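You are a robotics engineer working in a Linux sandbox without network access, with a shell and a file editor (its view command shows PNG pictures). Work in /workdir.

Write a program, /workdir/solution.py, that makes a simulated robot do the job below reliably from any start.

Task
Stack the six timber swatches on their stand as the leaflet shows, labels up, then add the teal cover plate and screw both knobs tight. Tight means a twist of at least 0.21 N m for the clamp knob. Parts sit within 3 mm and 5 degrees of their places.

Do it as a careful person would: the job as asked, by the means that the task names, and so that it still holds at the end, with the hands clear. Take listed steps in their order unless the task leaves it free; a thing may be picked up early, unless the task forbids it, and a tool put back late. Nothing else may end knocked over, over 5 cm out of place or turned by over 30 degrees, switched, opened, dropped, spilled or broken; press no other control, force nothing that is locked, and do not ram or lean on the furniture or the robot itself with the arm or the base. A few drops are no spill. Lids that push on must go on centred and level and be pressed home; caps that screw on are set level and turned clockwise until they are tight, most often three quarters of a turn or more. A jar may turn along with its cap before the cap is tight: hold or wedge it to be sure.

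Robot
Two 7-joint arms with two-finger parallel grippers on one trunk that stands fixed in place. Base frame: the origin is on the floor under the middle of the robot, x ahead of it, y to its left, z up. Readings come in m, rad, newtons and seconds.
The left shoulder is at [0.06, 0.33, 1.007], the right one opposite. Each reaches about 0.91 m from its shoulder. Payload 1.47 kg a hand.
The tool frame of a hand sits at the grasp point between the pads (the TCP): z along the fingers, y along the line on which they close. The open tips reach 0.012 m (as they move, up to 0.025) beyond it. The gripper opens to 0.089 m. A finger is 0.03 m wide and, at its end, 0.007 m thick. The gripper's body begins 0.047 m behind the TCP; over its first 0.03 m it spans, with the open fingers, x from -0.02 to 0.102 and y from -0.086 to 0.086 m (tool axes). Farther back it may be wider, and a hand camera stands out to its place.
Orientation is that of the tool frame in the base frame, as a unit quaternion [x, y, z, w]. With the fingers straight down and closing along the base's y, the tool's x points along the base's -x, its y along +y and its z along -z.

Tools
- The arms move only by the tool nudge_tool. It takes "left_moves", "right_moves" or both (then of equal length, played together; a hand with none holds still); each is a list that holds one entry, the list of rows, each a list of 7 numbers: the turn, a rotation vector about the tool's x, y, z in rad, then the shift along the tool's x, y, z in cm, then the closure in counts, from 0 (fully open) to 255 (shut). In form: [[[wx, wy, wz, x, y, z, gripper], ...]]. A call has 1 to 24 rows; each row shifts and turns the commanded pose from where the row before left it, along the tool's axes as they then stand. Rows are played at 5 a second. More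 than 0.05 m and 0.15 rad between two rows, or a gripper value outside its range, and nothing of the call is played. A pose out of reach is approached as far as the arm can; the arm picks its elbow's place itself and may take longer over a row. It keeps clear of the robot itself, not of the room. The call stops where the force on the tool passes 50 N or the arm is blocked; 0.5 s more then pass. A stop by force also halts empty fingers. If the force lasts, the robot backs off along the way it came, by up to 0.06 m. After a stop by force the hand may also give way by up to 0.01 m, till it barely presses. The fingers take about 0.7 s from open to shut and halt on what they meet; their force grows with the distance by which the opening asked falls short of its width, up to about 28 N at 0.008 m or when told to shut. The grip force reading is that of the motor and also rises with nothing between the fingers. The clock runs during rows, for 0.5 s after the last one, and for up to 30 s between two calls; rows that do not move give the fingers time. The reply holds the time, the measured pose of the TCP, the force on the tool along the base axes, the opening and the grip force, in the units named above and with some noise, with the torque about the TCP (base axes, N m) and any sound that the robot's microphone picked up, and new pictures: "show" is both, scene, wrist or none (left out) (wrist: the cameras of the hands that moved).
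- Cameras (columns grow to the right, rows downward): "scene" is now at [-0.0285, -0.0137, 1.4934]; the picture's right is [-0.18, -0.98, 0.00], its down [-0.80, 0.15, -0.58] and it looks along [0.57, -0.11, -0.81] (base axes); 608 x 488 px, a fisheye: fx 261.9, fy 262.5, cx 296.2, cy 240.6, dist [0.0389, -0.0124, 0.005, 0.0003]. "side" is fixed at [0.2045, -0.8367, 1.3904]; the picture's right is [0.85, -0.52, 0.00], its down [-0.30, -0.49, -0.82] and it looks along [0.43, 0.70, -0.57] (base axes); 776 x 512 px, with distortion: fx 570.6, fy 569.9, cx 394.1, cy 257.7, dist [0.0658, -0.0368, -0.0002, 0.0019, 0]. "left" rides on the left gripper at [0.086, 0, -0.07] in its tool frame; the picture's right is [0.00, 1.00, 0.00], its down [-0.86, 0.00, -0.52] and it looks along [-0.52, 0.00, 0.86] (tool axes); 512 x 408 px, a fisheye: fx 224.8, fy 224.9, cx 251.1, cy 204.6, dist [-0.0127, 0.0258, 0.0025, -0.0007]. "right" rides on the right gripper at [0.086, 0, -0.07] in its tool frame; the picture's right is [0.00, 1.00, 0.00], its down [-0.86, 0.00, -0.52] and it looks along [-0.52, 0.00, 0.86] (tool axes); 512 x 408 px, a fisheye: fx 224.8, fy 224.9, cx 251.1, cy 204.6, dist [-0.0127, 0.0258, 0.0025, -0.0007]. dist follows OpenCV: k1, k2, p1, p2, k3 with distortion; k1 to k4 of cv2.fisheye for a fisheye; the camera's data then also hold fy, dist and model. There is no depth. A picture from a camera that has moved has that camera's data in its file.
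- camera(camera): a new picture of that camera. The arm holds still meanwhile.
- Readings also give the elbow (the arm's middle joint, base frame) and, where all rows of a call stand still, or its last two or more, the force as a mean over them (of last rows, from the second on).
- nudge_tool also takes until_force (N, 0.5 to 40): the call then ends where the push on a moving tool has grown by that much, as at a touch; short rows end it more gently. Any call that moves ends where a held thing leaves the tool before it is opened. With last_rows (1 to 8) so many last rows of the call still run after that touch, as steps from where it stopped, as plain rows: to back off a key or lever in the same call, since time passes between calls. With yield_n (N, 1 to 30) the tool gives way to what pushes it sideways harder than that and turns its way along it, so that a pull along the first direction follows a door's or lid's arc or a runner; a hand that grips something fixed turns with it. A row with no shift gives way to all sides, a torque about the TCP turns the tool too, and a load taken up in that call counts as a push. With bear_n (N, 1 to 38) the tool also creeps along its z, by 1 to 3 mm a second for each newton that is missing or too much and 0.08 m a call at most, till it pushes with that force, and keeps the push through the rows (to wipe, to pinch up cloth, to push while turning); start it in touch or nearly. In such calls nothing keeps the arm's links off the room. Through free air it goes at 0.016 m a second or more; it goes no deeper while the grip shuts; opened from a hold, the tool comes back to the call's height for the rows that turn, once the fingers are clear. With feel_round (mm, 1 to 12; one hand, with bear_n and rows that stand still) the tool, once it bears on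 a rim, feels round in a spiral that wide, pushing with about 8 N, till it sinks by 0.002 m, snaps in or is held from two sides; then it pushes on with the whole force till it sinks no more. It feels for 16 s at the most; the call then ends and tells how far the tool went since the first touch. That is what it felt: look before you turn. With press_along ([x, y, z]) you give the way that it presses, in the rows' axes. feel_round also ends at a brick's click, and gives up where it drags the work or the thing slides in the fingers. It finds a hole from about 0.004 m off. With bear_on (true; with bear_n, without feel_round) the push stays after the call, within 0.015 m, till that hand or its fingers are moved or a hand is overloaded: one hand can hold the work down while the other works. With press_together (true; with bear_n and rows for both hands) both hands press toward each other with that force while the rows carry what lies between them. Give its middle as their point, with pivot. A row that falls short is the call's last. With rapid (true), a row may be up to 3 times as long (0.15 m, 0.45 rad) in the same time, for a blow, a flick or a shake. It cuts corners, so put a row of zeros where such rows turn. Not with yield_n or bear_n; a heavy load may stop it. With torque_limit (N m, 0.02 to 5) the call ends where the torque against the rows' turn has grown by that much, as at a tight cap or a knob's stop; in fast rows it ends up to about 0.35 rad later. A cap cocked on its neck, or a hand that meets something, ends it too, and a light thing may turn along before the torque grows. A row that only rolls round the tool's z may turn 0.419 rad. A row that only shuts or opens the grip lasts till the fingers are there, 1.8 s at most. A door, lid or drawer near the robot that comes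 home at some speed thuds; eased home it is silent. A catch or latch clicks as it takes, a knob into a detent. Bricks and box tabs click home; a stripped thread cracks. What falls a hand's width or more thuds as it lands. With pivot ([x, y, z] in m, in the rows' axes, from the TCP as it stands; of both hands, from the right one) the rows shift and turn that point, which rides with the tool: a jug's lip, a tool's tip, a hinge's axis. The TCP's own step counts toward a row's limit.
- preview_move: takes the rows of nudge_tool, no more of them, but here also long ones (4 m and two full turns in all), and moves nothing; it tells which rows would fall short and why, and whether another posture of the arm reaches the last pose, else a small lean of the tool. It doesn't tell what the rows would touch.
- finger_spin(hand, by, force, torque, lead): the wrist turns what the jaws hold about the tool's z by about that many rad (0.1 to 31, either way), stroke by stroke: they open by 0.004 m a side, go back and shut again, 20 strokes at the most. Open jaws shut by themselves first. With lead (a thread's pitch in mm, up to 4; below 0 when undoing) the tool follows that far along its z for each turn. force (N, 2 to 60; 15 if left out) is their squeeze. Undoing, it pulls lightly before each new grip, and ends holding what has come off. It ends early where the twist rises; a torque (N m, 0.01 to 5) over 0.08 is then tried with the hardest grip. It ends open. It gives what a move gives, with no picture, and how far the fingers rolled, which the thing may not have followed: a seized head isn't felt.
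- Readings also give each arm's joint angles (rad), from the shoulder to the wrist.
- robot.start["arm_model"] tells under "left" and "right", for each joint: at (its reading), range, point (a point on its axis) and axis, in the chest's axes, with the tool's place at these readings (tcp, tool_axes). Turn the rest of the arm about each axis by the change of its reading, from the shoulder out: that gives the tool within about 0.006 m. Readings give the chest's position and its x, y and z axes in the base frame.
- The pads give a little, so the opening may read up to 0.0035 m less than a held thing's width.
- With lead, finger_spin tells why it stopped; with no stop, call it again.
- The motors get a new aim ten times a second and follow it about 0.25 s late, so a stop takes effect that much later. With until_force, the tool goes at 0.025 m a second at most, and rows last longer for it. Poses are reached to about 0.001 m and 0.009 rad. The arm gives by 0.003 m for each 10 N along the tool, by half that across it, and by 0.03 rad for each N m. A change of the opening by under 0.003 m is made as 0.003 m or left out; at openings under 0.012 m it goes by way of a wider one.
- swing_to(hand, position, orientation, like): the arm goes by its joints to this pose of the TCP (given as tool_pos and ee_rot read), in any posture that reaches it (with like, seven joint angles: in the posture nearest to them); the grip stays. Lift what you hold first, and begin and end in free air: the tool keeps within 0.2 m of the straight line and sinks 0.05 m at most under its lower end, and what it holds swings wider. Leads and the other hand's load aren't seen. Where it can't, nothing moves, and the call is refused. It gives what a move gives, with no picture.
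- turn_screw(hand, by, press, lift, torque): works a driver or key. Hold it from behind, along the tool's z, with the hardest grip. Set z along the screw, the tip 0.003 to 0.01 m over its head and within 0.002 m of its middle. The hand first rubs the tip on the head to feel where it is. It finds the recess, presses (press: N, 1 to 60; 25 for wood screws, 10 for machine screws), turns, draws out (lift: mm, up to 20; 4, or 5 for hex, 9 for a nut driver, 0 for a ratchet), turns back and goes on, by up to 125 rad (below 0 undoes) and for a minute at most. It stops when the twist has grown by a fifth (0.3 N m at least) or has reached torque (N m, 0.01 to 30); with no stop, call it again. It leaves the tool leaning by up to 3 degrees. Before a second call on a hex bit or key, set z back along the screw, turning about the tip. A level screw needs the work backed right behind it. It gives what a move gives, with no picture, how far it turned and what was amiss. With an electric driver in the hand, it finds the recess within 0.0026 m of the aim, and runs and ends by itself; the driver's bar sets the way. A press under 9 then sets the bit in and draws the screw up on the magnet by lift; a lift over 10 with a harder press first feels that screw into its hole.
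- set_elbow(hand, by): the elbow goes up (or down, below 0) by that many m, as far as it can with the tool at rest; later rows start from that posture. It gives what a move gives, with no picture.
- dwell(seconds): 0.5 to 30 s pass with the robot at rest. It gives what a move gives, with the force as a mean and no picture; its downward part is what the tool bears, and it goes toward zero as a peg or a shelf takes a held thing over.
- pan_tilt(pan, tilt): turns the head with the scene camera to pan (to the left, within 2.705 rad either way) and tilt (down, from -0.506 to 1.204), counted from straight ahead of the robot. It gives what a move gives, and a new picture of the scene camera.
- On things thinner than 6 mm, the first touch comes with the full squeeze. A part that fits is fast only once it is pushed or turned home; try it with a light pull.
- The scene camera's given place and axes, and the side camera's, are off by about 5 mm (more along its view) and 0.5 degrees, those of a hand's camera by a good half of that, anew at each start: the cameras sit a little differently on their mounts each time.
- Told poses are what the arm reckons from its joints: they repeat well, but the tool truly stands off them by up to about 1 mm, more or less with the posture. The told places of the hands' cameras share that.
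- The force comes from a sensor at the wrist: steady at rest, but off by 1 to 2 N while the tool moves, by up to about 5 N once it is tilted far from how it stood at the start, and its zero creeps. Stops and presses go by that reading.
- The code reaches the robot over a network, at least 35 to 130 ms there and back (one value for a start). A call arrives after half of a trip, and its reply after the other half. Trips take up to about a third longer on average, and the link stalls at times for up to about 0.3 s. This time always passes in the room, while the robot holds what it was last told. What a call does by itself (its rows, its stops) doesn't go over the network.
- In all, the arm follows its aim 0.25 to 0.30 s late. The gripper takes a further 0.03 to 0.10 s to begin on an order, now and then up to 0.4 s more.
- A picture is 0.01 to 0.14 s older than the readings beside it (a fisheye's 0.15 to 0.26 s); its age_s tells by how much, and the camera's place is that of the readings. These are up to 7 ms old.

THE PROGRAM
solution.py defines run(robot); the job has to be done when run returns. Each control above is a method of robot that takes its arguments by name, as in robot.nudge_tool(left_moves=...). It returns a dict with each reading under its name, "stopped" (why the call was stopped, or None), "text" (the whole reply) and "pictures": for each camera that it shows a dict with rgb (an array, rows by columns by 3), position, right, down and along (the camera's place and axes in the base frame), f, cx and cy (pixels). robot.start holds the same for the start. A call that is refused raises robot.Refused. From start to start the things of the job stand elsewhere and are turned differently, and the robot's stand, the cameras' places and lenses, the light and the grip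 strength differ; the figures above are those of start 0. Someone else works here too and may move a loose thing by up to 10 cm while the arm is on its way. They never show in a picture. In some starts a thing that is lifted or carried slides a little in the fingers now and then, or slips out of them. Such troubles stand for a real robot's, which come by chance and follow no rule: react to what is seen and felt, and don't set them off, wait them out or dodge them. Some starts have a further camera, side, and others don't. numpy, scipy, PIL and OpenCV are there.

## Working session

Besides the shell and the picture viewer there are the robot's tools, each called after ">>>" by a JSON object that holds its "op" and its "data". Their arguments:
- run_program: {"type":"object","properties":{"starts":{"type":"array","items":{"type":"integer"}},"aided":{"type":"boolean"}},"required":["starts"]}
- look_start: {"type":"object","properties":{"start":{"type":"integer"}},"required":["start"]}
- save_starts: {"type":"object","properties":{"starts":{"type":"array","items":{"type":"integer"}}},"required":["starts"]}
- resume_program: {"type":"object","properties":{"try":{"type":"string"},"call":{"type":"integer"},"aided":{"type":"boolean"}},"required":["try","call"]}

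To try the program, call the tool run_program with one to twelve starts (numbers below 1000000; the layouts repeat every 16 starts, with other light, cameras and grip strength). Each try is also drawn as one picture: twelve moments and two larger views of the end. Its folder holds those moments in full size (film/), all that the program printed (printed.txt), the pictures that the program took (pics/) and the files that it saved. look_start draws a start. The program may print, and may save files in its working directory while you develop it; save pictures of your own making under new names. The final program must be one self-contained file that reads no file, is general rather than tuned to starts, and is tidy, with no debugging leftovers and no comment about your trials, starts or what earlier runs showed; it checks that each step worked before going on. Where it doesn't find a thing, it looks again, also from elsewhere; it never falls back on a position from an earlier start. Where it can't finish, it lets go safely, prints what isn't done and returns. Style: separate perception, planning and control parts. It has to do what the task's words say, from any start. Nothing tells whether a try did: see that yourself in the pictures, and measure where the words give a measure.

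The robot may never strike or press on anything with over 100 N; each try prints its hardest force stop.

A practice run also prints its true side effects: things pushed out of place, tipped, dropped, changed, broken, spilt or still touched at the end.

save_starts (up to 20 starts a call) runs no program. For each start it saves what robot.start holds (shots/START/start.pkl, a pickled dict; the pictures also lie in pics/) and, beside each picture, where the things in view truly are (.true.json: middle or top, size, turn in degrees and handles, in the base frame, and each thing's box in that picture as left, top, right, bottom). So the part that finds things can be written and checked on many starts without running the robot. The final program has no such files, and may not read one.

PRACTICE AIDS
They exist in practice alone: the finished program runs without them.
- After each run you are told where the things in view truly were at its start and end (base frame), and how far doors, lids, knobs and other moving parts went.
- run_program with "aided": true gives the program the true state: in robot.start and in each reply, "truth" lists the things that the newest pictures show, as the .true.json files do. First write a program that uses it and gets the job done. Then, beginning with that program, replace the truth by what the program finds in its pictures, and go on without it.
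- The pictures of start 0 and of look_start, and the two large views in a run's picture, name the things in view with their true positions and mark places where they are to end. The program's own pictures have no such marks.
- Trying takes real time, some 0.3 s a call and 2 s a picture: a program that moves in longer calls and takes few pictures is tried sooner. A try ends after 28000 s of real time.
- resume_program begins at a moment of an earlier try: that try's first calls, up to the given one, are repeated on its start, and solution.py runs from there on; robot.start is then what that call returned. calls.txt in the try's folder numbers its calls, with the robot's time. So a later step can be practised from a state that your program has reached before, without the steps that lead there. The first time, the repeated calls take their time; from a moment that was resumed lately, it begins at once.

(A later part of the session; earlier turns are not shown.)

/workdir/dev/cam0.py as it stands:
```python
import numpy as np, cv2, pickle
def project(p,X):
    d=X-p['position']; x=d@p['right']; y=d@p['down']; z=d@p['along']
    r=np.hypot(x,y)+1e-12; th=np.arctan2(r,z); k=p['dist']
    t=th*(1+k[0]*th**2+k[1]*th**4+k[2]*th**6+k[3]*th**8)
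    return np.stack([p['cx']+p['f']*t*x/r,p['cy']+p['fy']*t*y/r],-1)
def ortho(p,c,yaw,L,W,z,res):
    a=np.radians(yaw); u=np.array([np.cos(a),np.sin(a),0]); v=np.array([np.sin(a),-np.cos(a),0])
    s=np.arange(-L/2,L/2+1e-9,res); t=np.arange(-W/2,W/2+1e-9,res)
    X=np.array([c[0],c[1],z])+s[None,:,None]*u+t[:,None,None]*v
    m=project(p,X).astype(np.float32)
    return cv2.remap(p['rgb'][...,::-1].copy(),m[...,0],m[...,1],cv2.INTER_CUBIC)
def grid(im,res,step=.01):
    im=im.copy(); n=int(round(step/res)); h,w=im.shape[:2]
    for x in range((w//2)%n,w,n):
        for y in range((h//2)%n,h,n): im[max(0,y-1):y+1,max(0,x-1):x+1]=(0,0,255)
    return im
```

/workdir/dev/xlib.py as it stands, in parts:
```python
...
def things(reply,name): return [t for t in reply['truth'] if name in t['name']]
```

>>> {"op": "run_program", "data": {"starts": [0,2,3,4,5,6,9,10,11,12], "aided": true}}

```text
start 0: the program ran to its end; ended at 49 s after 21 calls; force stops 0; side effects: none; picture: runs/004_start0/film.png
truly, at the start (base frame, m): swatch stand middle [0.74, -0.137, 0.793], turned -88.0 degrees; ipe swatch middle [0.718, -0.402, 0.746], turned 5.0 degrees; teak swatch middle [0.738, 0.084, 0.746], turned -5.0 degrees; cedar swatch middle [0.716, -0.503, 0.746], turned -16.0 degrees; oak swatch middle [0.678, 0.28, 0.746], turned 19.0 degrees; larch swatch middle [0.773, 0.178, 0.746], turned -6.0 degrees; pine swatch middle [0.698, -0.314, 0.746], turned -2.0 degrees; cover plate middle [0.622, -0.04, 0.744], turned -91.0 degrees; clamp knob middle [0.629, -0.156, 0.748], turned -95.0 degrees; clamp knob middle [0.6, -0.235, 0.748], turned -107.0 degrees
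truly, at the end (base frame, m): swatch stand middle [0.74, -0.137, 0.793], turned -88.0 degrees; ipe swatch middle [0.718, -0.402, 0.746], turned 5.0 degrees; teak swatch middle [0.738, 0.084, 0.746], turned -5.0 degrees; cedar swatch middle [0.716, -0.503, 0.746], turned -16.0 degrees; oak swatch middle [0.678, 0.28, 0.746], turned 19.0 degrees; larch swatch middle [0.773, 0.178, 0.746], turned -6.0 degrees; pine swatch middle [0.698, -0.314, 0.746], turned -2.0 degrees; cover plate middle [0.622, -0.04, 0.744], turned -91.0 degrees; clamp knob middle [0.629, -0.156, 0.748], turned -95.0 degrees; clamp knob middle [0.6, -0.235, 0.748], turned -107.0 degrees; swatch stack leaflet middle [0.969, -0.093, 0.873], turned -88.0 degrees

start 2: the program ran to its end; ended at 49 s after 21 calls; force stops 0; side effects: none; picture: runs/004_start2/film.png
truly, at the start (base frame, m): swatch stand middle [0.776, -0.113, 0.793], turned -75.0 degrees; ipe swatch middle [0.753, -0.405, 0.746], turned -2.0 degrees; teak swatch middle [0.666, 0.093, 0.746], turned 5.0 degrees; cedar swatch middle [0.649, -0.518, 0.746], turned 6.0 degrees; oak swatch middle [0.752, 0.295, 0.746], turned -26.0 degrees; larch swatch middle [0.741, 0.183, 0.746], turned 7.0 degrees; pine swatch middle [0.678, -0.313, 0.746], turned 7.0 degrees; cover plate middle [0.581, -0.054, 0.744], turned -91.0 degrees; clamp knob middle [0.647, -0.153, 0.748], turned -78.0 degrees; clamp knob middle [0.61, -0.235, 0.748], turned -92.0 degrees
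truly, at the end (base frame, m): swatch stand middle [0.776, -0.113, 0.793], turned -75.0 degrees; ipe swatch middle [0.753, -0.405, 0.746], turned -2.0 degrees; teak swatch middle [0.666, 0.093, 0.746], turned 5.0 degrees; cedar swatch middle [0.649, -0.518, 0.746], turned 6.0 degrees; oak swatch middle [0.752, 0.295, 0.746], turned -26.0 degrees; larch swatch middle [0.741, 0.183, 0.746], turned 7.0 degrees; pine swatch middle [0.678, -0.313, 0.746], turned 7.0 degrees; cover plate middle [0.581, -0.054, 0.744], turned -91.0 degrees; clamp knob middle [0.647, -0.153, 0.748], turned -78.0 degrees; clamp knob middle [0.61, -0.235, 0.748], turned -92.0 degrees; swatch stack leaflet middle [0.979, -0.11, 0.873], turned -90.0 degrees

start 3: the program ran to its end; ended at 50 s after 21 calls; force stops 0; side effects: none; picture: runs/004_start3/film.png
truly, at the start (base frame, m): swatch stand middle [0.751, -0.092, 0.793], turned -92.0 degrees; ipe swatch middle [0.753, -0.4, 0.746], turned -1.0 degrees; teak swatch middle [0.718, 0.084, 0.746], turned -2.0 degrees; cedar swatch middle [0.742, -0.528, 0.746], turned 1.0 degrees; oak swatch middle [0.635, 0.283, 0.746], turned 23.0 degrees; larch swatch middle [0.73, 0.18, 0.746], turned -7.0 degrees; pine swatch middle [0.73, -0.29, 0.746], turned 29.0 degrees; cover plate middle [0.611, -0.016, 0.744], turned -78.0 degrees; clamp knob middle [0.652, -0.162, 0.748], turned -58.0 degrees; clamp knob middle [0.549, -0.114, 0.748], turned -99.0 degrees
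truly, at the end (base frame, m): swatch stand middle [0.751, -0.092, 0.793], turned -92.0 degrees; ipe swatch middle [0.753, -0.4, 0.746], turned -1.0 degrees; teak swatch middle [0.718, 0.084, 0.746], turned -2.0 degrees; cedar swatch middle [0.742, -0.528, 0.746], turned 1.0 degrees; oak swatch middle [0.635, 0.283, 0.746], turned 23.0 degrees; larch swatch middle [0.73, 0.18, 0.746], turned -7.0 degrees; pine swatch middle [0.73, -0.29, 0.746], turned 29.0 degrees; cover plate middle [0.611, -0.016, 0.744], turned -78.0 degrees; clamp knob middle [0.652, -0.162, 0.748], turned -58.0 degrees; clamp knob middle [0.549, -0.114, 0.748], turned -99.0 degrees; swatch stack leaflet middle [0.973, -0.041, 0.873], turned -91.0 degrees

start 4: the program ran to its end; ended at 49 s after 21 calls; force stops 0; side effects: none; picture: runs/004_start4/film.png
truly, at the start (base frame, m): swatch stand middle [0.772, -0.126, 0.793], turned -110.0 degrees; ipe swatch middle [0.768, -0.408, 0.746], turned 1.0 degrees; teak swatch middle [0.71, 0.081, 0.746], turned 11.0 degrees; cedar swatch middle [0.713, -0.526, 0.746], turned -17.0 degrees; oak swatch middle [0.698, 0.296, 0.746], turned 8.0 degrees; larch swatch middle [0.68, 0.197, 0.746], turned 6.0 degrees; pine swatch middle [0.661, -0.31, 0.746], turned -9.0 degrees; cover plate middle [0.631, -0.048, 0.744], turned -95.0 degrees; clamp knob middle [0.63, -0.148, 0.748], turned -86.0 degrees; clamp knob middle [0.642, -0.221, 0.748], turned -118.0 degrees
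truly, at the end (base frame, m): swatch stand middle [0.772, -0.126, 0.793], turned -110.0 degrees; ipe swatch middle [0.768, -0.408, 0.746], turned 1.0 degrees; teak swatch middle [0.71, 0.081, 0.746], turned 11.0 degrees; cedar swatch middle [0.713, -0.526, 0.746], turned -17.0 degrees; oak swatch middle [0.698, 0.296, 0.746], turned 8.0 degrees; larch swatch middle [0.68, 0.197, 0.746], turned 6.0 degrees; pine swatch middle [0.661, -0.31, 0.746], turned -9.0 degrees; cover plate middle [0.631, -0.048, 0.744], turned -95.0 degrees; clamp knob middle [0.63, -0.148, 0.748], turned -86.0 degrees; clamp knob middle [0.642, -0.221, 0.748], turned -118.0 degrees; swatch stack leaflet middle [0.979, -0.11, 0.873], turned -90.0 degrees

start 5: the program ran to its end; ended at 47 s after 21 calls; force stops 0; side effects: none; picture: runs/004_start5/film.png
truly, at the start (base frame, m): swatch stand middle [0.785, -0.134, 0.793], turned -104.0 degrees; ipe swatch middle [0.689, -0.385, 0.746], turned 2.0 degrees; teak swatch middle [0.716, 0.069, 0.746], turned 9.0 degrees; cedar swatch middle [0.724, -0.468, 0.746], turned -1.0 degrees; oak swatch middle [0.654, 0.279, 0.746], turned 11.0 degrees; larch swatch middle [0.749, 0.165, 0.746], turned 11.0 degrees; pine swatch middle [0.733, -0.31, 0.746], turned 1.0 degrees; cover plate middle [0.602, -0.057, 0.744], turned -94.0 degrees; clamp knob middle [0.672, -0.15, 0.748], turned -91.0 degrees; clamp knob middle [0.653, -0.212, 0.748], turned -112.0 degrees
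truly, at the end (base frame, m): swatch stand middle [0.785, -0.134, 0.793], turned -104.0 degrees; ipe swatch middle [0.689, -0.385, 0.746], turned 2.0 degrees; teak swatch middle [0.716, 0.069, 0.746], turned 9.0 degrees; cedar swatch middle [0.724, -0.468, 0.746], turned -1.0 degrees; oak swatch middle [0.654, 0.279, 0.746], turned 11.0 degrees; larch swatch middle [0.749, 0.165, 0.746], turned 11.0 degrees; pine swatch middle [0.733, -0.31, 0.746], turned 1.0 degrees; cover plate middle [0.602, -0.057, 0.744], turned -94.0 degrees; clamp knob middle [0.672, -0.15, 0.748], turned -91.0 degrees; clamp knob middle [0.653, -0.212, 0.748], turned -112.0 degrees; swatch stack leaflet middle [0.975, -0.089, 0.873], turned -90.0 degrees

start 6: the program ran to its end; ended at 50 s after 21 calls; force stops 0; side effects: none; picture: runs/004_start6/film.png
truly, at the start (base frame, m): swatch stand middle [0.765, -0.106, 0.793], turned -81.0 degrees; ipe swatch middle [0.712, -0.395, 0.746], turned 5.0 degrees; teak swatch middle [0.652, 0.094, 0.746], turned 2.0 degrees; cedar swatch middle [0.747, -0.519, 0.746], turned 12.0 degrees; oak swatch middle [0.728, 0.28, 0.746], turned 12.0 degrees; larch swatch middle [0.654, 0.183, 0.746], turned -3.0 degrees; pine swatch middle [0.661, -0.302, 0.746], turned 9.0 degrees; cover plate middle [0.62, -0.013, 0.744], turned -82.0 degrees; clamp knob middle [0.604, -0.161, 0.748], turned -102.0 degrees; clamp knob middle [0.651, -0.228, 0.748], turned -97.0 degrees
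truly, at the end (base frame, m): swatch stand middle [0.765, -0.106, 0.793], turned -81.0 degrees; ipe swatch middle [0.712, -0.395, 0.746], turned 5.0 degrees; teak swatch middle [0.652, 0.094, 0.746], turned 2.0 degrees; cedar swatch middle [0.747, -0.519, 0.746], turned 12.0 degrees; oak swatch middle [0.728, 0.28, 0.746], turned 12.0 degrees; larch swatch middle [0.654, 0.183, 0.746], turned -3.0 degrees; pine swatch middle [0.661, -0.302, 0.746], turned 9.0 degrees; cover plate middle [0.62, -0.013, 0.744], turned -82.0 degrees; clamp knob middle [0.604, -0.161, 0.748], turned -102.0 degrees; clamp knob middle [0.651, -0.228, 0.748], turned -97.0 degrees; swatch stack leaflet middle [0.964, -0.041, 0.873], turned -92.0 degrees

start 9: the program ran to its end; ended at 50 s after 21 calls; force stops 0; side effects: none; picture: runs/004_start9/film.png
truly, at the start (base frame, m): swatch stand middle [0.748, -0.13, 0.793], turned -82.0 degrees; ipe swatch middle [0.723, -0.397, 0.746], turned -5.0 degrees; teak swatch middle [0.67, 0.093, 0.746], turned 8.0 degrees; cedar swatch middle [0.682, -0.508, 0.746], turned 17.0 degrees; oak swatch middle [0.769, 0.288, 0.746], turned 33.0 degrees; larch swatch middle [0.738, 0.18, 0.746], turned 0.0 degrees; pine swatch middle [0.739, -0.311, 0.746], turned -1.0 degrees; cover plate middle [0.59, -0.053, 0.744], turned -88.0 degrees; clamp knob middle [0.59, -0.16, 0.748], turned -112.0 degrees; clamp knob middle [0.622, -0.228, 0.748], turned -78.0 degrees
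truly, at the end (base frame, m): swatch stand middle [0.748, -0.13, 0.793], turned -82.0 degrees; ipe swatch middle [0.723, -0.397, 0.746], turned -5.0 degrees; teak swatch middle [0.67, 0.093, 0.746], turned 8.0 degrees; cedar swatch middle [0.682, -0.508, 0.746], turned 17.0 degrees; oak swatch middle [0.769, 0.288, 0.746], turned 33.0 degrees; larch swatch middle [0.738, 0.18, 0.746], turned 0.0 degrees; pine swatch middle [0.739, -0.311, 0.746], turned -1.0 degrees; cover plate middle [0.59, -0.053, 0.744], turned -88.0 degrees; clamp knob middle [0.59, -0.16, 0.748], turned -112.0 degrees; clamp knob middle [0.622, -0.228, 0.748], turned -78.0 degrees

start 10: the program ran to its end; ended at 48 s after 21 calls; force stops 0; side effects: none; picture: runs/004_start10/film.png
truly, at the start (base frame, m): swatch stand middle [0.735, -0.116, 0.793], turned -93.0 degrees; ipe swatch middle [0.675, -0.4, 0.746], turned -6.0 degrees; teak swatch middle [0.696, 0.076, 0.746], turned 4.0 degrees; cedar swatch middle [0.816, -0.518, 0.746], turned -16.0 degrees; oak swatch middle [0.698, 0.282, 0.746], turned -30.0 degrees; larch swatch middle [0.688, 0.158, 0.746], turned -2.0 degrees; pine swatch middle [0.641, -0.307, 0.746], turned 5.0 degrees; cover plate middle [0.59, -0.065, 0.744], turned -103.0 degrees; clamp knob middle [0.644, -0.153, 0.748], turned -103.0 degrees; clamp knob middle [0.571, -0.216, 0.748], turned -75.0 degrees
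truly, at the end (base frame, m): swatch stand middle [0.735, -0.116, 0.793], turned -93.0 degrees; ipe swatch middle [0.675, -0.4, 0.746], turned -6.0 degrees; teak swatch middle [0.696, 0.076, 0.746], turned 4.0 degrees; cedar swatch middle [0.816, -0.518, 0.746], turned -16.0 degrees; oak swatch middle [0.698, 0.282, 0.746], turned -30.0 degrees; larch swatch middle [0.688, 0.158, 0.746], turned -2.0 degrees; pine swatch middle [0.641, -0.307, 0.746], turned 5.0 degrees; cover plate middle [0.59, -0.065, 0.744], turned -103.0 degrees; clamp knob middle [0.644, -0.153, 0.748], turned -103.0 degrees; clamp knob middle [0.571, -0.216, 0.748], turned -75.0 degrees

start 11: the program ran to its end; ended at 51 s after 21 calls; force stops 0; side effects: none; picture: runs/004_start11/film.png
truly, at the start (base frame, m): swatch stand middle [0.787, -0.127, 0.793], turned -88.0 degrees; ipe swatch middle [0.745, -0.395, 0.746], turned 1.0 degrees; teak swatch middle [0.722, 0.065, 0.746], turned 2.0 degrees; cedar swatch middle [0.709, -0.488, 0.746], turned 4.0 degrees; oak swatch middle [0.752, 0.282, 0.746], turned 19.0 degrees; larch swatch middle [0.666, 0.175, 0.746], turned 6.0 degrees; pine swatch middle [0.725, -0.315, 0.746], turned 3.0 degrees; cover plate middle [0.677, -0.062, 0.744], turned -84.0 degrees; clamp knob middle [0.603, -0.156, 0.748], turned -91.0 degrees; clamp knob middle [0.652, -0.231, 0.748], turned -62.0 degrees
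truly, at the end (base frame, m): swatch stand middle [0.787, -0.127, 0.793], turned -88.0 degrees; ipe swatch middle [0.745, -0.395, 0.746], turned 1.0 degrees; teak swatch middle [0.722, 0.065, 0.746], turned 2.0 degrees; cedar swatch middle [0.709, -0.488, 0.746], turned 4.0 degrees; oak swatch middle [0.752, 0.282, 0.746], turned 19.0 degrees; larch swatch middle [0.666, 0.175, 0.746], turned 6.0 degrees; pine swatch middle [0.725, -0.315, 0.746], turned 3.0 degrees; cover plate middle [0.677, -0.062, 0.744], turned -84.0 degrees; clamp knob middle [0.603, -0.156, 0.748], turned -91.0 degrees; clamp knob middle [0.652, -0.231, 0.748], turned -62.0 degrees; swatch stack leaflet middle [0.973, -0.113, 0.873], turned -90.0 degrees

start 12: the program ran to its end; ended at 51 s after 21 calls; force stops 0; side effects: none; picture: runs/004_start12/film.png
truly, at the start (base frame, m): swatch stand middle [0.756, -0.101, 0.793], turned -79.0 degrees; ipe swatch middle [0.667, -0.406, 0.746], turned 4.0 degrees; teak swatch middle [0.66, 0.102, 0.746], turned 0.0 degrees; cedar swatch middle [0.745, -0.524, 0.746], turned -28.0 degrees; oak swatch middle [0.723, 0.287, 0.746], turned -18.0 degrees; larch swatch middle [0.687, 0.186, 0.746], turned 9.0 degrees; pine swatch middle [0.731, -0.311, 0.746], turned 21.0 degrees; cover plate middle [0.602, -0.018, 0.744], turned -99.0 degrees; clamp knob middle [0.65, -0.148, 0.748], turned -87.0 degrees; clamp knob middle [0.618, -0.209, 0.748], turned -103.0 degrees
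truly, at the end (base frame, m): swatch stand middle [0.756, -0.101, 0.793], turned -79.0 degrees; ipe swatch middle [0.667, -0.406, 0.746], turned 4.0 degrees; teak swatch middle [0.66, 0.102, 0.746], turned 0.0 degrees; cedar swatch middle [0.745, -0.524, 0.746], turned -28.0 degrees; oak swatch middle [0.723, 0.287, 0.746], turned -18.0 degrees; larch swatch middle [0.687, 0.186, 0.746], turned 9.0 degrees; pine swatch middle [0.731, -0.311, 0.746], turned 21.0 degrees; cover plate middle [0.602, -0.018, 0.744], turned -99.0 degrees; clamp knob middle [0.65, -0.148, 0.748], turned -87.0 degrees; clamp knob middle [0.618, -0.209, 0.748], turned -103.0 degrees; swatch stack leaflet middle [0.959, -0.084, 0.873], turned -87.0 degrees
```

```bash
cd /workdir/dev && cat > t1.py <<'EOF'
from cam0 import *
import sys
rows=[]
for s in (0,3,5,6,9,12):
    L=pickle.load(open(f'../runs/004_start{s}/log_right.pkl','rb'))
    p=L[1]['pic']
    im=ortho(p,(.72,-.13),-90,.9,.5,.75,.002)
    f=cv2.GaussianBlur(im.astype(np.float32),(0,0),.8)+6
    lg=np.log(f); 
    a=lg[...,0]-lg[...,2]; g=lg[...,1]-(lg[...,0]+lg[...,2])/2
    m=(a>.12)&(f[...,0]>90)
    a0=np.median(a[m]); g0=np.median(g[m]); print(s,np.median(im[m],0),a0,g0)
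    v=lambda x:cv2.applyColorMap(np.clip(x*255,0,255).astype(np.uint8),cv2.COLORMAP_TURBO)
    rows.append(np.hstack([im,v((a-a0)/1.0+.75),v((g-g0)/.5+.3)]))
cv2.imwrite('/tmp/a.png',np.vstack(rows))
EOF
python3 t1.py
```

```text
0 [191. 178. 159.] 0.17405558 0.019474506
3 [169. 162. 146.] 0.14066076 0.028826952
5 [176. 168. 146.] 0.17197871 0.041502953
6 [186. 173. 152.] 0.19703674 0.026752234
9 [193. 183. 162.] 0.16827464 0.031950474
12 [188. 179. 162.] 0.14406729 0.021400928
```

View /tmp/a.png

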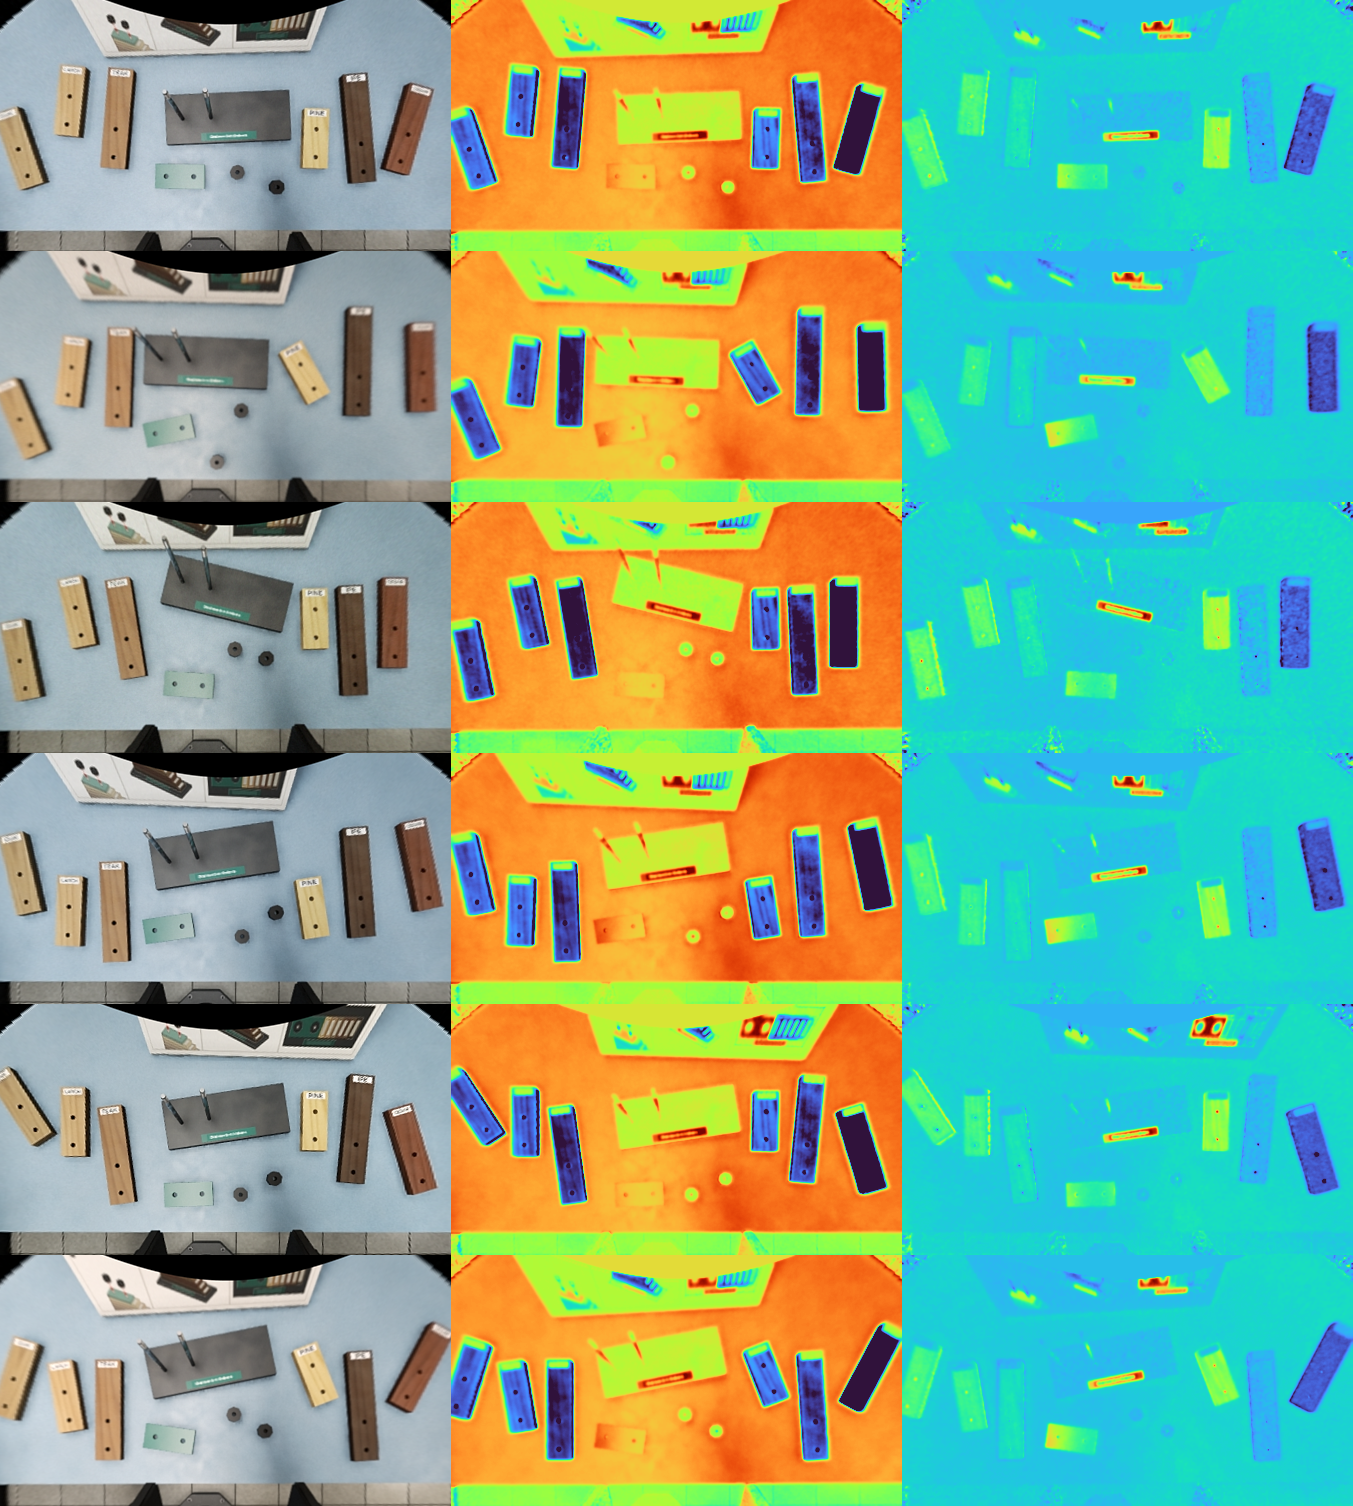

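```bash
cd /workdir/dev && cat > p0_model.py <<'EOF'
"""Stacks six timber swatches and a cover plate on their stand and screws both knobs tight.

The leaflet's order is longest swatch first, with the labelled ends stepping back like a stair.
The studs lie beyond the reach of an upright hand, so the stand is drawn closer, the stack is
built by the right hand (the left one passes parts over), and the stand is slid back again.

Sections: geometry, perception, planning, control, the job.
"""
from dataclasses import dataclass

import cv2
import numpy as np
from scipy.spatial.transform import Rotation

# ======================================================================================
# Geometry. Metres and radians; poses are 4x4 matrices in the base frame. A part's frame
# sits in the middle of its top face, z up, x towards its label end.
# ======================================================================================

UP = np.array([0.0, 0.0, 1.0])
BENCH_HEIGHT = 0.74            # usual bench height; the seed for the measured one
HOLE_INSET, HOLE_PITCH, HOLE_RADIUS = 0.022, 0.056, 0.0048
STUD_X = (-0.090, -0.034)      # along the stand
STUD_RADIUS, STUD_HEIGHT = 0.0035, 0.096
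FULL_GAP = 0.0888


def wrap(angle, period=2 * np.pi):
    return (angle + period / 2) % period - period / 2


def unit(v):
    return v / (np.linalg.norm(v, axis=-1, keepdims=True) + 1e-12)


def rigid(shift=(0, 0, 0), turn=(0, 0, 0)):
    pose = np.eye(4)
    pose[:3, :3] = Rotation.from_rotvec(turn).as_matrix()
    pose[:3, 3] = shift
    return pose


def level(position, yaw):
    return rigid(position, (0, 0, yaw))


def hand_pose(position, yaw, lean=0.0):
    """Fingers down, camera towards `yaw`; `lean` swings the fingertips towards the camera side."""
    return level(position, yaw) @ rigid(turn=(np.pi, 0, 0)) @ rigid(turn=(0, lean, 0))


def shifted(pose, offset):
    return rigid(offset) @ pose


def apply(pose, points):
    return np.asarray(points) @ pose[:3, :3].T + pose[:3, 3]


def inverse(pose):
    return np.linalg.inv(pose)


def yaw_of(pose):
    return np.arctan2(pose[1, 0], pose[0, 0])


def tilt_of(pose):
    return np.arccos(np.clip(abs(pose[2, 2]), 0, 1))


def turn_between(a, b):
    return Rotation.from_matrix(a[:3, :3].T @ b[:3, :3]).as_rotvec()


def distance(a, b):
    """Distance between two poses over the bench."""
    return np.linalg.norm(a[:2, 3] - b[:2, 3])


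def rectangle(x0, x1, y0, y1):
    return np.array([[x0, y0], [x1, y0], [x1, y1], [x0, y1]])


def polygon(centre, radius, corners, phase=0.0):
    angles = phase + 2 * np.pi * np.arange(corners) / corners
    return np.asarray(centre) + radius * np.stack([np.cos(angles), np.sin(angles)], 1)


def tip_reach(gap):
    """How far the fingertips stand out beyond the TCP; they swing on links as the jaws move."""
    return np.sqrt(0.055 ** 2 - ((gap - 0.018) / 2) ** 2) - 0.0297


@dataclass(eq=False)
class Shape:
    """An upright prism with holes, a printed mark and studs on its top face."""
    kind: str
    length: float
    width: float
    height: float
    symmetry: float                # smallest turn that maps it onto itself
    outline: np.ndarray
    holes: tuple = ()
    hole_radius: float = HOLE_RADIUS
    mark: np.ndarray = None
    studs: tuple = ()


def board(kind, length, height, symmetry, mark=None):
    first = HOLE_INSET - length / 2
    return Shape(kind, length, 0.05, height, symmetry, rectangle(-length / 2, length / 2, -0.025, 0.025),
                 holes=(first, first + HOLE_PITCH), mark=mark)


def swatch(length):
    return board("swatch", length, 0.012, 2 * np.pi, rectangle(length / 2 - 0.016, length / 2 - 0.003, -0.019, 0.019))


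KNOB = Shape("knob", 0.0285, 0.0285, 0.0165, np.pi / 4, polygon((0, 0), 0.0152, 8, np.pi / 8),
             holes=(0.0,), hole_radius=0.004)
SHAPES = {
    "stand": Shape("stand", 0.25, 0.10, 0.010, 2 * np.pi, rectangle(-0.125, 0.125, -0.05, 0.05),
                   mark=rectangle(-0.056, 0.056, -0.046, -0.029), studs=STUD_X),
    "ipe": swatch(0.22), "teak": swatch(0.20), "cedar": swatch(0.18),
    "oak": swatch(0.16), "larch": swatch(0.14), "pine": swatch(0.12),
    "cover": board("cover", 0.10, 0.008, np.pi),
    "first knob": KNOB, "second knob": KNOB,
}
LAYERS = ("ipe", "teak", "cedar", "oak", "larch", "pine", "cover")
KNOBS = ("first knob", "second knob")


EOF
cat > p1_perception.py <<'EOF'
# ======================================================================================
# Perception
# ======================================================================================

def ramp(x, zero, one):
    return np.clip((x - zero) / (one - zero), 0, 1)


def sample(image, pixels, method=cv2.INTER_LINEAR):
    """Values of an image at pixel positions of shape (rows, columns, 2)."""
    return cv2.remap(image, np.ascontiguousarray(pixels, np.float32), None, method, borderMode=cv2.BORDER_REPLICATE)


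def solid(shape, pose):
    """A part as a box that can hide things: pose, lower corner, upper corner."""
    half = np.array([shape.length / 2, shape.width / 2, 0.0]) + 0.002
    return pose, -half - shape.height * UP, half


class View:
    """One picture of a hand camera. `mount` is the hand's shared correction of the camera's told place."""

    def __init__(self, picture, tool, gap, mount):
        self.rgb = picture["rgb"].astype(np.float32)
        self.focal = np.array([picture["f"], picture["fy"]])
        self.centre = np.array([picture["cx"], picture["cy"]])
        self.dist = np.asarray(picture["dist"])
        self.told = np.eye(4)
        self.told[:3] = np.column_stack([picture[k] for k in ("right", "down", "along", "position")])
        self.tool, self.gap, self.mount = tool, gap, mount
        smooth = cv2.GaussianBlur(self.rgb, (0, 0), 0.9)
        scale = 8 * (smooth.mean(2, keepdims=True) + 30)
        dx, dy = cv2.Sobel(smooth, -1, 1, 0) / scale, cv2.Sobel(smooth, -1, 0, 1) / scale
        self.tensor = np.stack([(dx * dx).mean(2), (dx * dy).mean(2), (dy * dy).mean(2)], -1)

    @property
    def camera(self):
        return self.told @ rigid(self.mount[:3], self.mount[3:])

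    def project(self, points, camera=None):
        camera = self.camera if camera is None else camera
        local = (points - camera[:3, 3]) @ camera[:3, :3]
        radial = np.linalg.norm(local[..., :2], axis=-1) + 1e-12
        angle = np.arctan2(radial, local[..., 2])
        bent = angle * np.polyval([*self.dist[::-1], 1.0], angle ** 2)
        return self.centre + self.focal * local[..., :2] * (bent / radial)[..., None]

    def hand_solids(self):
        half, tip = self.gap / 2, tip_reach(self.gap)
        solids = [(self.tool, np.array([-0.03, -0.06, -0.07]), np.array([0.036, 0.06, -0.045]))]
        for pose in (self.tool, self.tool @ rigid(turn=(0, 0, np.pi))):
            solids.append((pose, np.array([-0.018, half - 0.002, tip - 0.06]), np.array([0.018, half + 0.014, tip + 0.002])))
            solids.append((pose, np.array([-0.02, min(half, 0.02) - 0.004, -0.07]), np.array([0.02, half + 0.035, tip - 0.038])))
        return solids

    def sees(self, points, solids=()):
        """Which points lie in the picture, hidden neither by the hand nor by the given boxes."""
        pixels = self.project(points)
        size = np.array(self.rgb.shape[1::-1])
        seen = np.all((pixels > 5) & (pixels < size - 6), axis=-1)
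        seen &= np.linalg.norm((pixels - self.centre) / self.focal, axis=-1) < 1.08
        for pose, low, high in [*self.hand_solids(), *solids]:
            back = inverse(pose)
            eye = apply(back, self.camera[:3, 3])
            ray = apply(back, points) - eye + 1e-12
            a, b = (low - eye) / ray, (high - eye) / ray
            enter, leave = np.minimum(a, b).max(-1), np.maximum(a, b).min(-1)
            seen &= ~((enter < leave) & (enter < 1) & (leave > 0))
        return seen

    def contrast(self, pixels, normals):
        """Relative change of colour per pixel across the given directions."""
        t = sample(self.tensor, pixels)
        nx, ny = normals[..., 0], normals[..., 1]
        return np.sqrt(np.maximum(t[..., 0] * nx * nx + 2 * t[..., 1] * nx * ny + t[..., 2] * ny * ny, 0))

    def edge_offsets(self, pixels, normals, span):
        """Sub-pixel offset along each normal to the edge within `span` pixels, and that edge's contrast."""
        steps = np.arange(-span - 3, span + 3.01, 0.5)
        line = pixels[:, None] + steps[None, :, None] * normals[:, None]
        along = normals[:, None, ::-1] * (1, -1)
        profile = sum(sample(self.rgb, line + k * along, cv2.INTER_CUBIC) for k in (-1, 0, 1)) / 3
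        taps = np.arange(-5, 6) * 0.5
        kernel = taps * np.exp(-0.5 * (taps / 0.7) ** 2)
        slope = cv2.filter2D(profile, -1, kernel[None] / (kernel @ taps))[:, 5:-5]
        strength = np.sqrt((slope ** 2).mean(2))
        before, here, after = strength[:, :-2], strength[:, 1:-1], strength[:, 2:]
        offsets = steps[6:-6]
        peaks = np.where((here >= before) & (here > after), here * np.exp(-0.5 * (offsets / span) ** 2), 0)
        best = (np.arange(len(pixels)), peaks.argmax(1))
        fine = 0.25 * (after[best] - before[best]) / np.maximum(2 * here[best] - before[best] - after[best], 1e-6)
        contrast = np.where(peaks[best] > 0, here[best] / (profile.mean((1, 2)) + 30), 0)
        return offsets[best[1]] + np.clip(fine, -0.25, 0.25), contrast


# ---- Edge models and their fit to pictures ----

@dataclass
class Edges:
    """Points on those edges of a part that one view shows, in the part's frame."""
    view: View
    points: np.ndarray
    normals: np.ndarray            # in the picture
    feature: np.ndarray
    found: np.ndarray = None       # pixels where the picture has the edge
    weight: np.ndarray = None

    def pixels(self, pose, camera=None):
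        return self.view.project(apply(pose, self.points), camera)

    def measure(self, pose, span):
        pixels = self.pixels(pose)
        offsets, contrast = self.view.edge_offsets(pixels, self.normals, span)
        self.found = pixels + offsets[:, None] * self.normals
        self.weight = ramp(contrast, 0.012, 0.06)

    def misses(self, pose, camera=None):
        return ((self.pixels(pose, camera) - self.found) * self.normals).sum(1)


def trace(outline, spacing):
    """Points along a closed outline, clear of its corners, with their tangents and side numbers."""
    points, tangents, sides = [], [], []
    for side, (a, b) in enumerate(zip(outline, np.roll(outline, -1, 0))):
        count = max(1, int(np.linalg.norm(b - a) / spacing))
        for share in (np.arange(count) + 1) / (count + 1):
            points.append([*(a + share * (b - a)), 0.0])
            tangents.append([*unit(b - a), 0.0])
            sides.append(side)
    return np.array(points), np.array(tangents), np.array(sides)


def visible_edges(shape, pose, view, solids=()):
    eye = apply(inverse(pose), view.camera[:3, 3])

    def normals_at(points, tangents):
        step = view.project(apply(pose, points + 1e-4 * tangents)) - view.project(apply(pose, points))
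        return unit(step[:, ::-1] * (1, -1))

    top, tangents, sides = trace(shape.outline, 0.003 if shape.kind == "knob" else 0.005)
    foot = top - shape.height * UP
    names = np.array(["side", "label end", "side", "hole end"])[sides] if len(shape.outline) == 4 else np.full(len(top), "side")
    facing = ((eye - top) * np.cross(tangents, UP)).sum(1) > 0
    flank = np.abs(((view.project(apply(pose, foot)) - view.project(apply(pose, top))) * normals_at(top, tangents)).sum(1))
    # A flank that shows as a thin band blurs its two edges into each other, so neither is used.
    use_top, use_foot = ~facing | (flank > 3.5) | (flank < 0.6), facing & (flank > 3.5)
    groups = [(top[use_top], tangents[use_top], names[use_top]), (foot[use_foot], tangents[use_foot], names[use_foot])]
    for x in shape.holes:
        rim = polygon((0, 0), 1.0, 16)
        points = np.column_stack([shape.hole_radius * rim + (x, 0), np.zeros(16)])
        groups.append((points, np.column_stack([-rim[:, 1], rim[:, 0], np.zeros(16)]), np.full(16, "hole")))
    if shape.mark is not None:
        points, tangents, _ = trace(shape.mark, 0.008)
        inner = (np.abs(points[:, 0]) < shape.length / 2 - 0.005) & (np.abs(points[:, 1]) < shape.width / 2 - 0.005)
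        groups.append((points[inner], tangents[inner], np.full(inner.sum(), "mark")))
    for x in shape.studs:
        axis = np.array([[x, 0, z] for z in np.arange(0.01, STUD_HEIGHT - 0.004, 0.006)])
        if np.linalg.norm(eye[:2] - axis[0, :2]) > 0.04:
            across = STUD_RADIUS * unit(np.cross(eye - axis[0], UP))
            groups += [(axis + sign * across, np.tile(UP, (len(axis), 1)), np.full(len(axis), "stud")) for sign in (1, -1)]
    points, tangents, names = (np.concatenate(column) for column in zip(*groups))
    seen = view.sees(apply(pose, points), solids)
    return Edges(view, points[seen], normals_at(points, tangents)[seen], names[seen])


def robust_step(residuals, count, weights, spread, offset):
    """One Gauss-Newton step on edge misses in pixels, with a Gaussian prior of the given spread."""
    base = residuals(np.zeros(count))
    jacobian = np.stack([(residuals(1e-5 * axis) - base) / 1e-5 for axis in np.eye(count)], 1)
    step = np.zeros(count)
    for softness in (1.5, 0.8, 0.4, 0.4):
        w = weights / (1 + ((base + jacobian @ step) / softness) ** 2) / 0.5 ** 2
        system = jacobian.T @ (jacobian * w[:, None]) + np.diag(spread ** -2.0)
        step = -np.linalg.solve(system, jacobian.T @ (w * base) + offset / spread ** 2)
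    return step


@dataclass
class Fit:
    pose: np.ndarray
    shown: dict                    # per feature: how many of its points the views show
    matched: dict                  # and how many of these lie on an edge in the picture

    def support(self, *features):
        features = features or self.shown
        return sum(self.matched.get(f, 0) for f in features) / max(sum(self.shown.get(f, 0) for f in features), 1)

    def count(self, *features):
        return sum(self.shown.get(f, 0) for f in features or self.shown)


# How far a part may be from its guess: shift along and turn about its own x, y, z.
LYING = np.array([0.01, 0.01, 0.0003, 0.001, 0.001, 0.1])
FALLEN = np.array([0.01, 0.01, 0.01, 0.1, 0.1, 0.1])
HELD = np.array([0.01, 0.001, 0.003, 0.004, 0.05, 0.01])


def search_pose(edge_sets, pose, ranges):
    """The pose on a grid about the guess whose edges meet most contrast. `ranges`: axis -> half width."""
    axes = list(ranges)
    rates = [[(e.pixels(pose @ rigid(*np.split(1e-4 * np.eye(6)[axis], 2))) - e.pixels(pose)) / 1e-4 for axis in axes]
             for e in edge_sets]
    ticks = []
    for i, axis in enumerate(axes):
        speed = max(np.percentile(np.linalg.norm(rate[i], axis=1), 80) for rate in rates)
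        ticks.append(np.linspace(-1, 1, 2 * int(np.clip(ranges[axis] * speed / 1.3, 1, 12)) + 1) * ranges[axis])
    grid = np.stack(np.meshgrid(*ticks), -1).reshape(-1, len(axes))
    score = 0
    for edges, rate in zip(edge_sets, rates):
        pixels = edges.pixels(pose) + np.tensordot(grid, np.array(rate), 1)
        score = score + np.tanh(edges.view.contrast(pixels, edges.normals) / 0.08).sum(1)
    step = np.zeros(6)
    step[axes] = grid[score.argmax()]
    return pose @ rigid(step[:3], step[3:])


def fit_shape(shape, guess, views, spread=LYING, search=None, solids=()):
    """Fits a part's edges to the pictures, starting from a guessed pose."""
    def edges_at(pose):
        return [e for e in (visible_edges(shape, pose, view, solids) for view in views) if len(e.points) >= 6]

    pose, edge_sets = guess, edges_at(guess)
    if search and edge_sets:
        pose = search_pose(edge_sets, pose, search)
    for span in (2.5, 2.0, 1.5):
        edge_sets = edges_at(pose)
        if not edge_sets:
            return Fit(guess, {}, {})
        for edges in edge_sets:
            edges.measure(pose, span)
        offset = np.concatenate([(inverse(guess) @ pose)[:3, 3], turn_between(guess, pose)])
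        step = robust_step(lambda d: np.concatenate([e.misses(pose @ rigid(d[:3], d[3:])) for e in edge_sets]),
                           6, np.concatenate([e.weight for e in edge_sets]), spread, offset)
        pose = pose @ rigid(step[:3], step[3:])
    features = np.concatenate([e.feature for e in edge_sets])
    matched = np.concatenate([(np.abs(e.misses(pose)) < 0.9) * np.minimum(2 * e.weight, 1) for e in edge_sets])
    return Fit(pose, {f: (features == f).sum() for f in set(features)},
               {f: matched[features == f].sum() for f in set(features)})


EOF
cat > dv.py <<'EOF'
import pickle, json, glob, sys, os
src=''.join(open(f'/workdir/dev/{f}').read() for f in sorted(os.listdir('/workdir/dev')) if f[0]=='p' and f[1].isdigit() and f.endswith('.py'))
open('/tmp/sol_all.py','w').write(src)
exec(compile(src,'/tmp/sol_all.py','exec'))
np.set_printoptions(precision=4, suppress=True, linewidth=200)
def truth(i):
    th={}
    for f in glob.glob(f'/workdir/shots/{i%16}/pics/*.true.json'):
        for t in json.load(open(f))['things']: th[(t['name'],tuple(t['centre']))]=t
    out={}; k=0
    for key in sorted(th):
        t=th[key]; n=t['name'].split()[0]
        if n=='swatch': n='stand'
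        if n=='clamp': n=KNOBS[k]; k+=1
        out[n]=level([*t['centre'][:2],.74+SHAPES[n].height],np.radians(t['yaw']))
    return out
def load(run,side,mount=None):
    mount=np.zeros(6) if mount is None else mount
    vs=[]
    for l in pickle.load(open(f'/workdir/runs/{run}/log_{side}.pkl','rb')):
        T=np.eye(4); T[:3,3],T[:3,:3]=l['pose']
        v=View(l['pic'],T,l['reply'][side+'_finger_gap'],mount); v.tag=l['tag']; vs.append(v)
    return vs
def overlay(v,things,k=2,solids=(),mask=False):
    im=cv2.resize(v.rgb[...,::-1].astype(np.uint8),None,fx=k,fy=k,interpolation=cv2.INTER_CUBIC)
    for n,T in things.items():
        e=visible_edges(SHAPES[n],T,v,solids)
        for q in e.pixels(T): cv2.circle(im,tuple(np.round(((q+.5)*k-.5)*16).astype(int)),16,(0,0,255),-1,cv2.LINE_AA,4)
    if mask:
        a=np.stack(np.meshgrid(np.linspace(-1.3,1.3,130),np.linspace(-1,1,100)),-1).reshape(-1,2); r=np.linalg.norm(a,axis=1,keepdims=True)
        X=apply(v.camera,np.hstack([a/r*np.sin(r),np.cos(r)])*.3)
        for q in v.project(X[~v.sees(X,solids)]): cv2.circle(im,tuple(np.round(q*k).astype(int)),1,(0,255,0),-1)
    return im
def tile(ims,n,path='/tmp/a.png'):
    ims=list(ims); ims+=[np.zeros_like(ims[0])]*(-len(ims)%n)
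    cv2.imwrite(path,np.vstack([np.hstack(ims[i:i+n]) for i in range(0,len(ims),n)]))
EOF
cat > t2.py <<'EOF'
from dv import *
import time
vs=load('003_start0','right'); T=truth(0)
ims=[]
for i in (0,3,9,10):
    v=vs[i]; th={}
    for n in T:
        t0=time.time(); f=fit_shape(SHAPES[n],T[n],[v],search={0:.006,1:.006,5:.06})
        if f.count()>20 and i==0: print(i,n,((f.pose-T[n])[:3,3]*1000).round(1),np.degrees(yaw_of(f.pose)).round(1),{k:(int(f.shown[k]),round(f.support(k),2)) for k in map(str,f.shown)},round(time.time()-t0,2))
        th[n]=f.pose
    ims.append(overlay(v,th,1.5,mask=True))
tile(ims,2)
EOF
python3 t2.py
```

```text
0 cedar [-3.2  3.  -0.1] -16.4 {'side': (51, np.float64(1.0)), 'hole': (26, np.float64(1.0))} 0.01
0 first knob [-3.9  2.4  0. ] -103.3 {'side': (15, np.float64(1.0)), 'hole': (16, np.float64(1.0))} 0.01
0 second knob [-3.5  2.3  0. ] -101.0 {'side': (15, np.float64(0.93)), 'hole': (16, np.float64(1.0))} 0.01
0 cover [-4.1  1.9  0.1] -91.2 {'side': (40, np.float64(0.88)), 'hole end': (10, np.float64(1.0)), 'hole': (32, np.float64(0.97))} 0.01
0 ipe [-3.4  2.5 -0.3] 4.7 {'side': (95, np.float64(1.0)), 'hole end': (10, np.float64(1.0)), 'hole': (32, np.float64(1.0))} 0.01
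0 pine [-4.2  2.1 -0.2] -2.1 {'mark': (6, np.float64(0.67)), 'hole': (32, np.float64(1.0)), 'label end': (4, np.float64(1.0)), 'side': (24, np.float64(1.0)), 'hole end': (10, np.float64(1.0))} 0.01
0 stand [-5.5  0.6  0.4] -88.3 {'stud': (31, np.float64(1.0)), 'label end': (11, np.float64(1.0)), 'mark': (18, np.float64(0.83)), 'hole end': (16, np.float64(0.06))} 0.02
0 teak [-4.2  3.2  0. ] -5.1 {'side': (49, np.float64(1.0)), 'hole end': (10, np.float64(1.0)), 'hole': (19, np.float64(1.0))} 0.01
```

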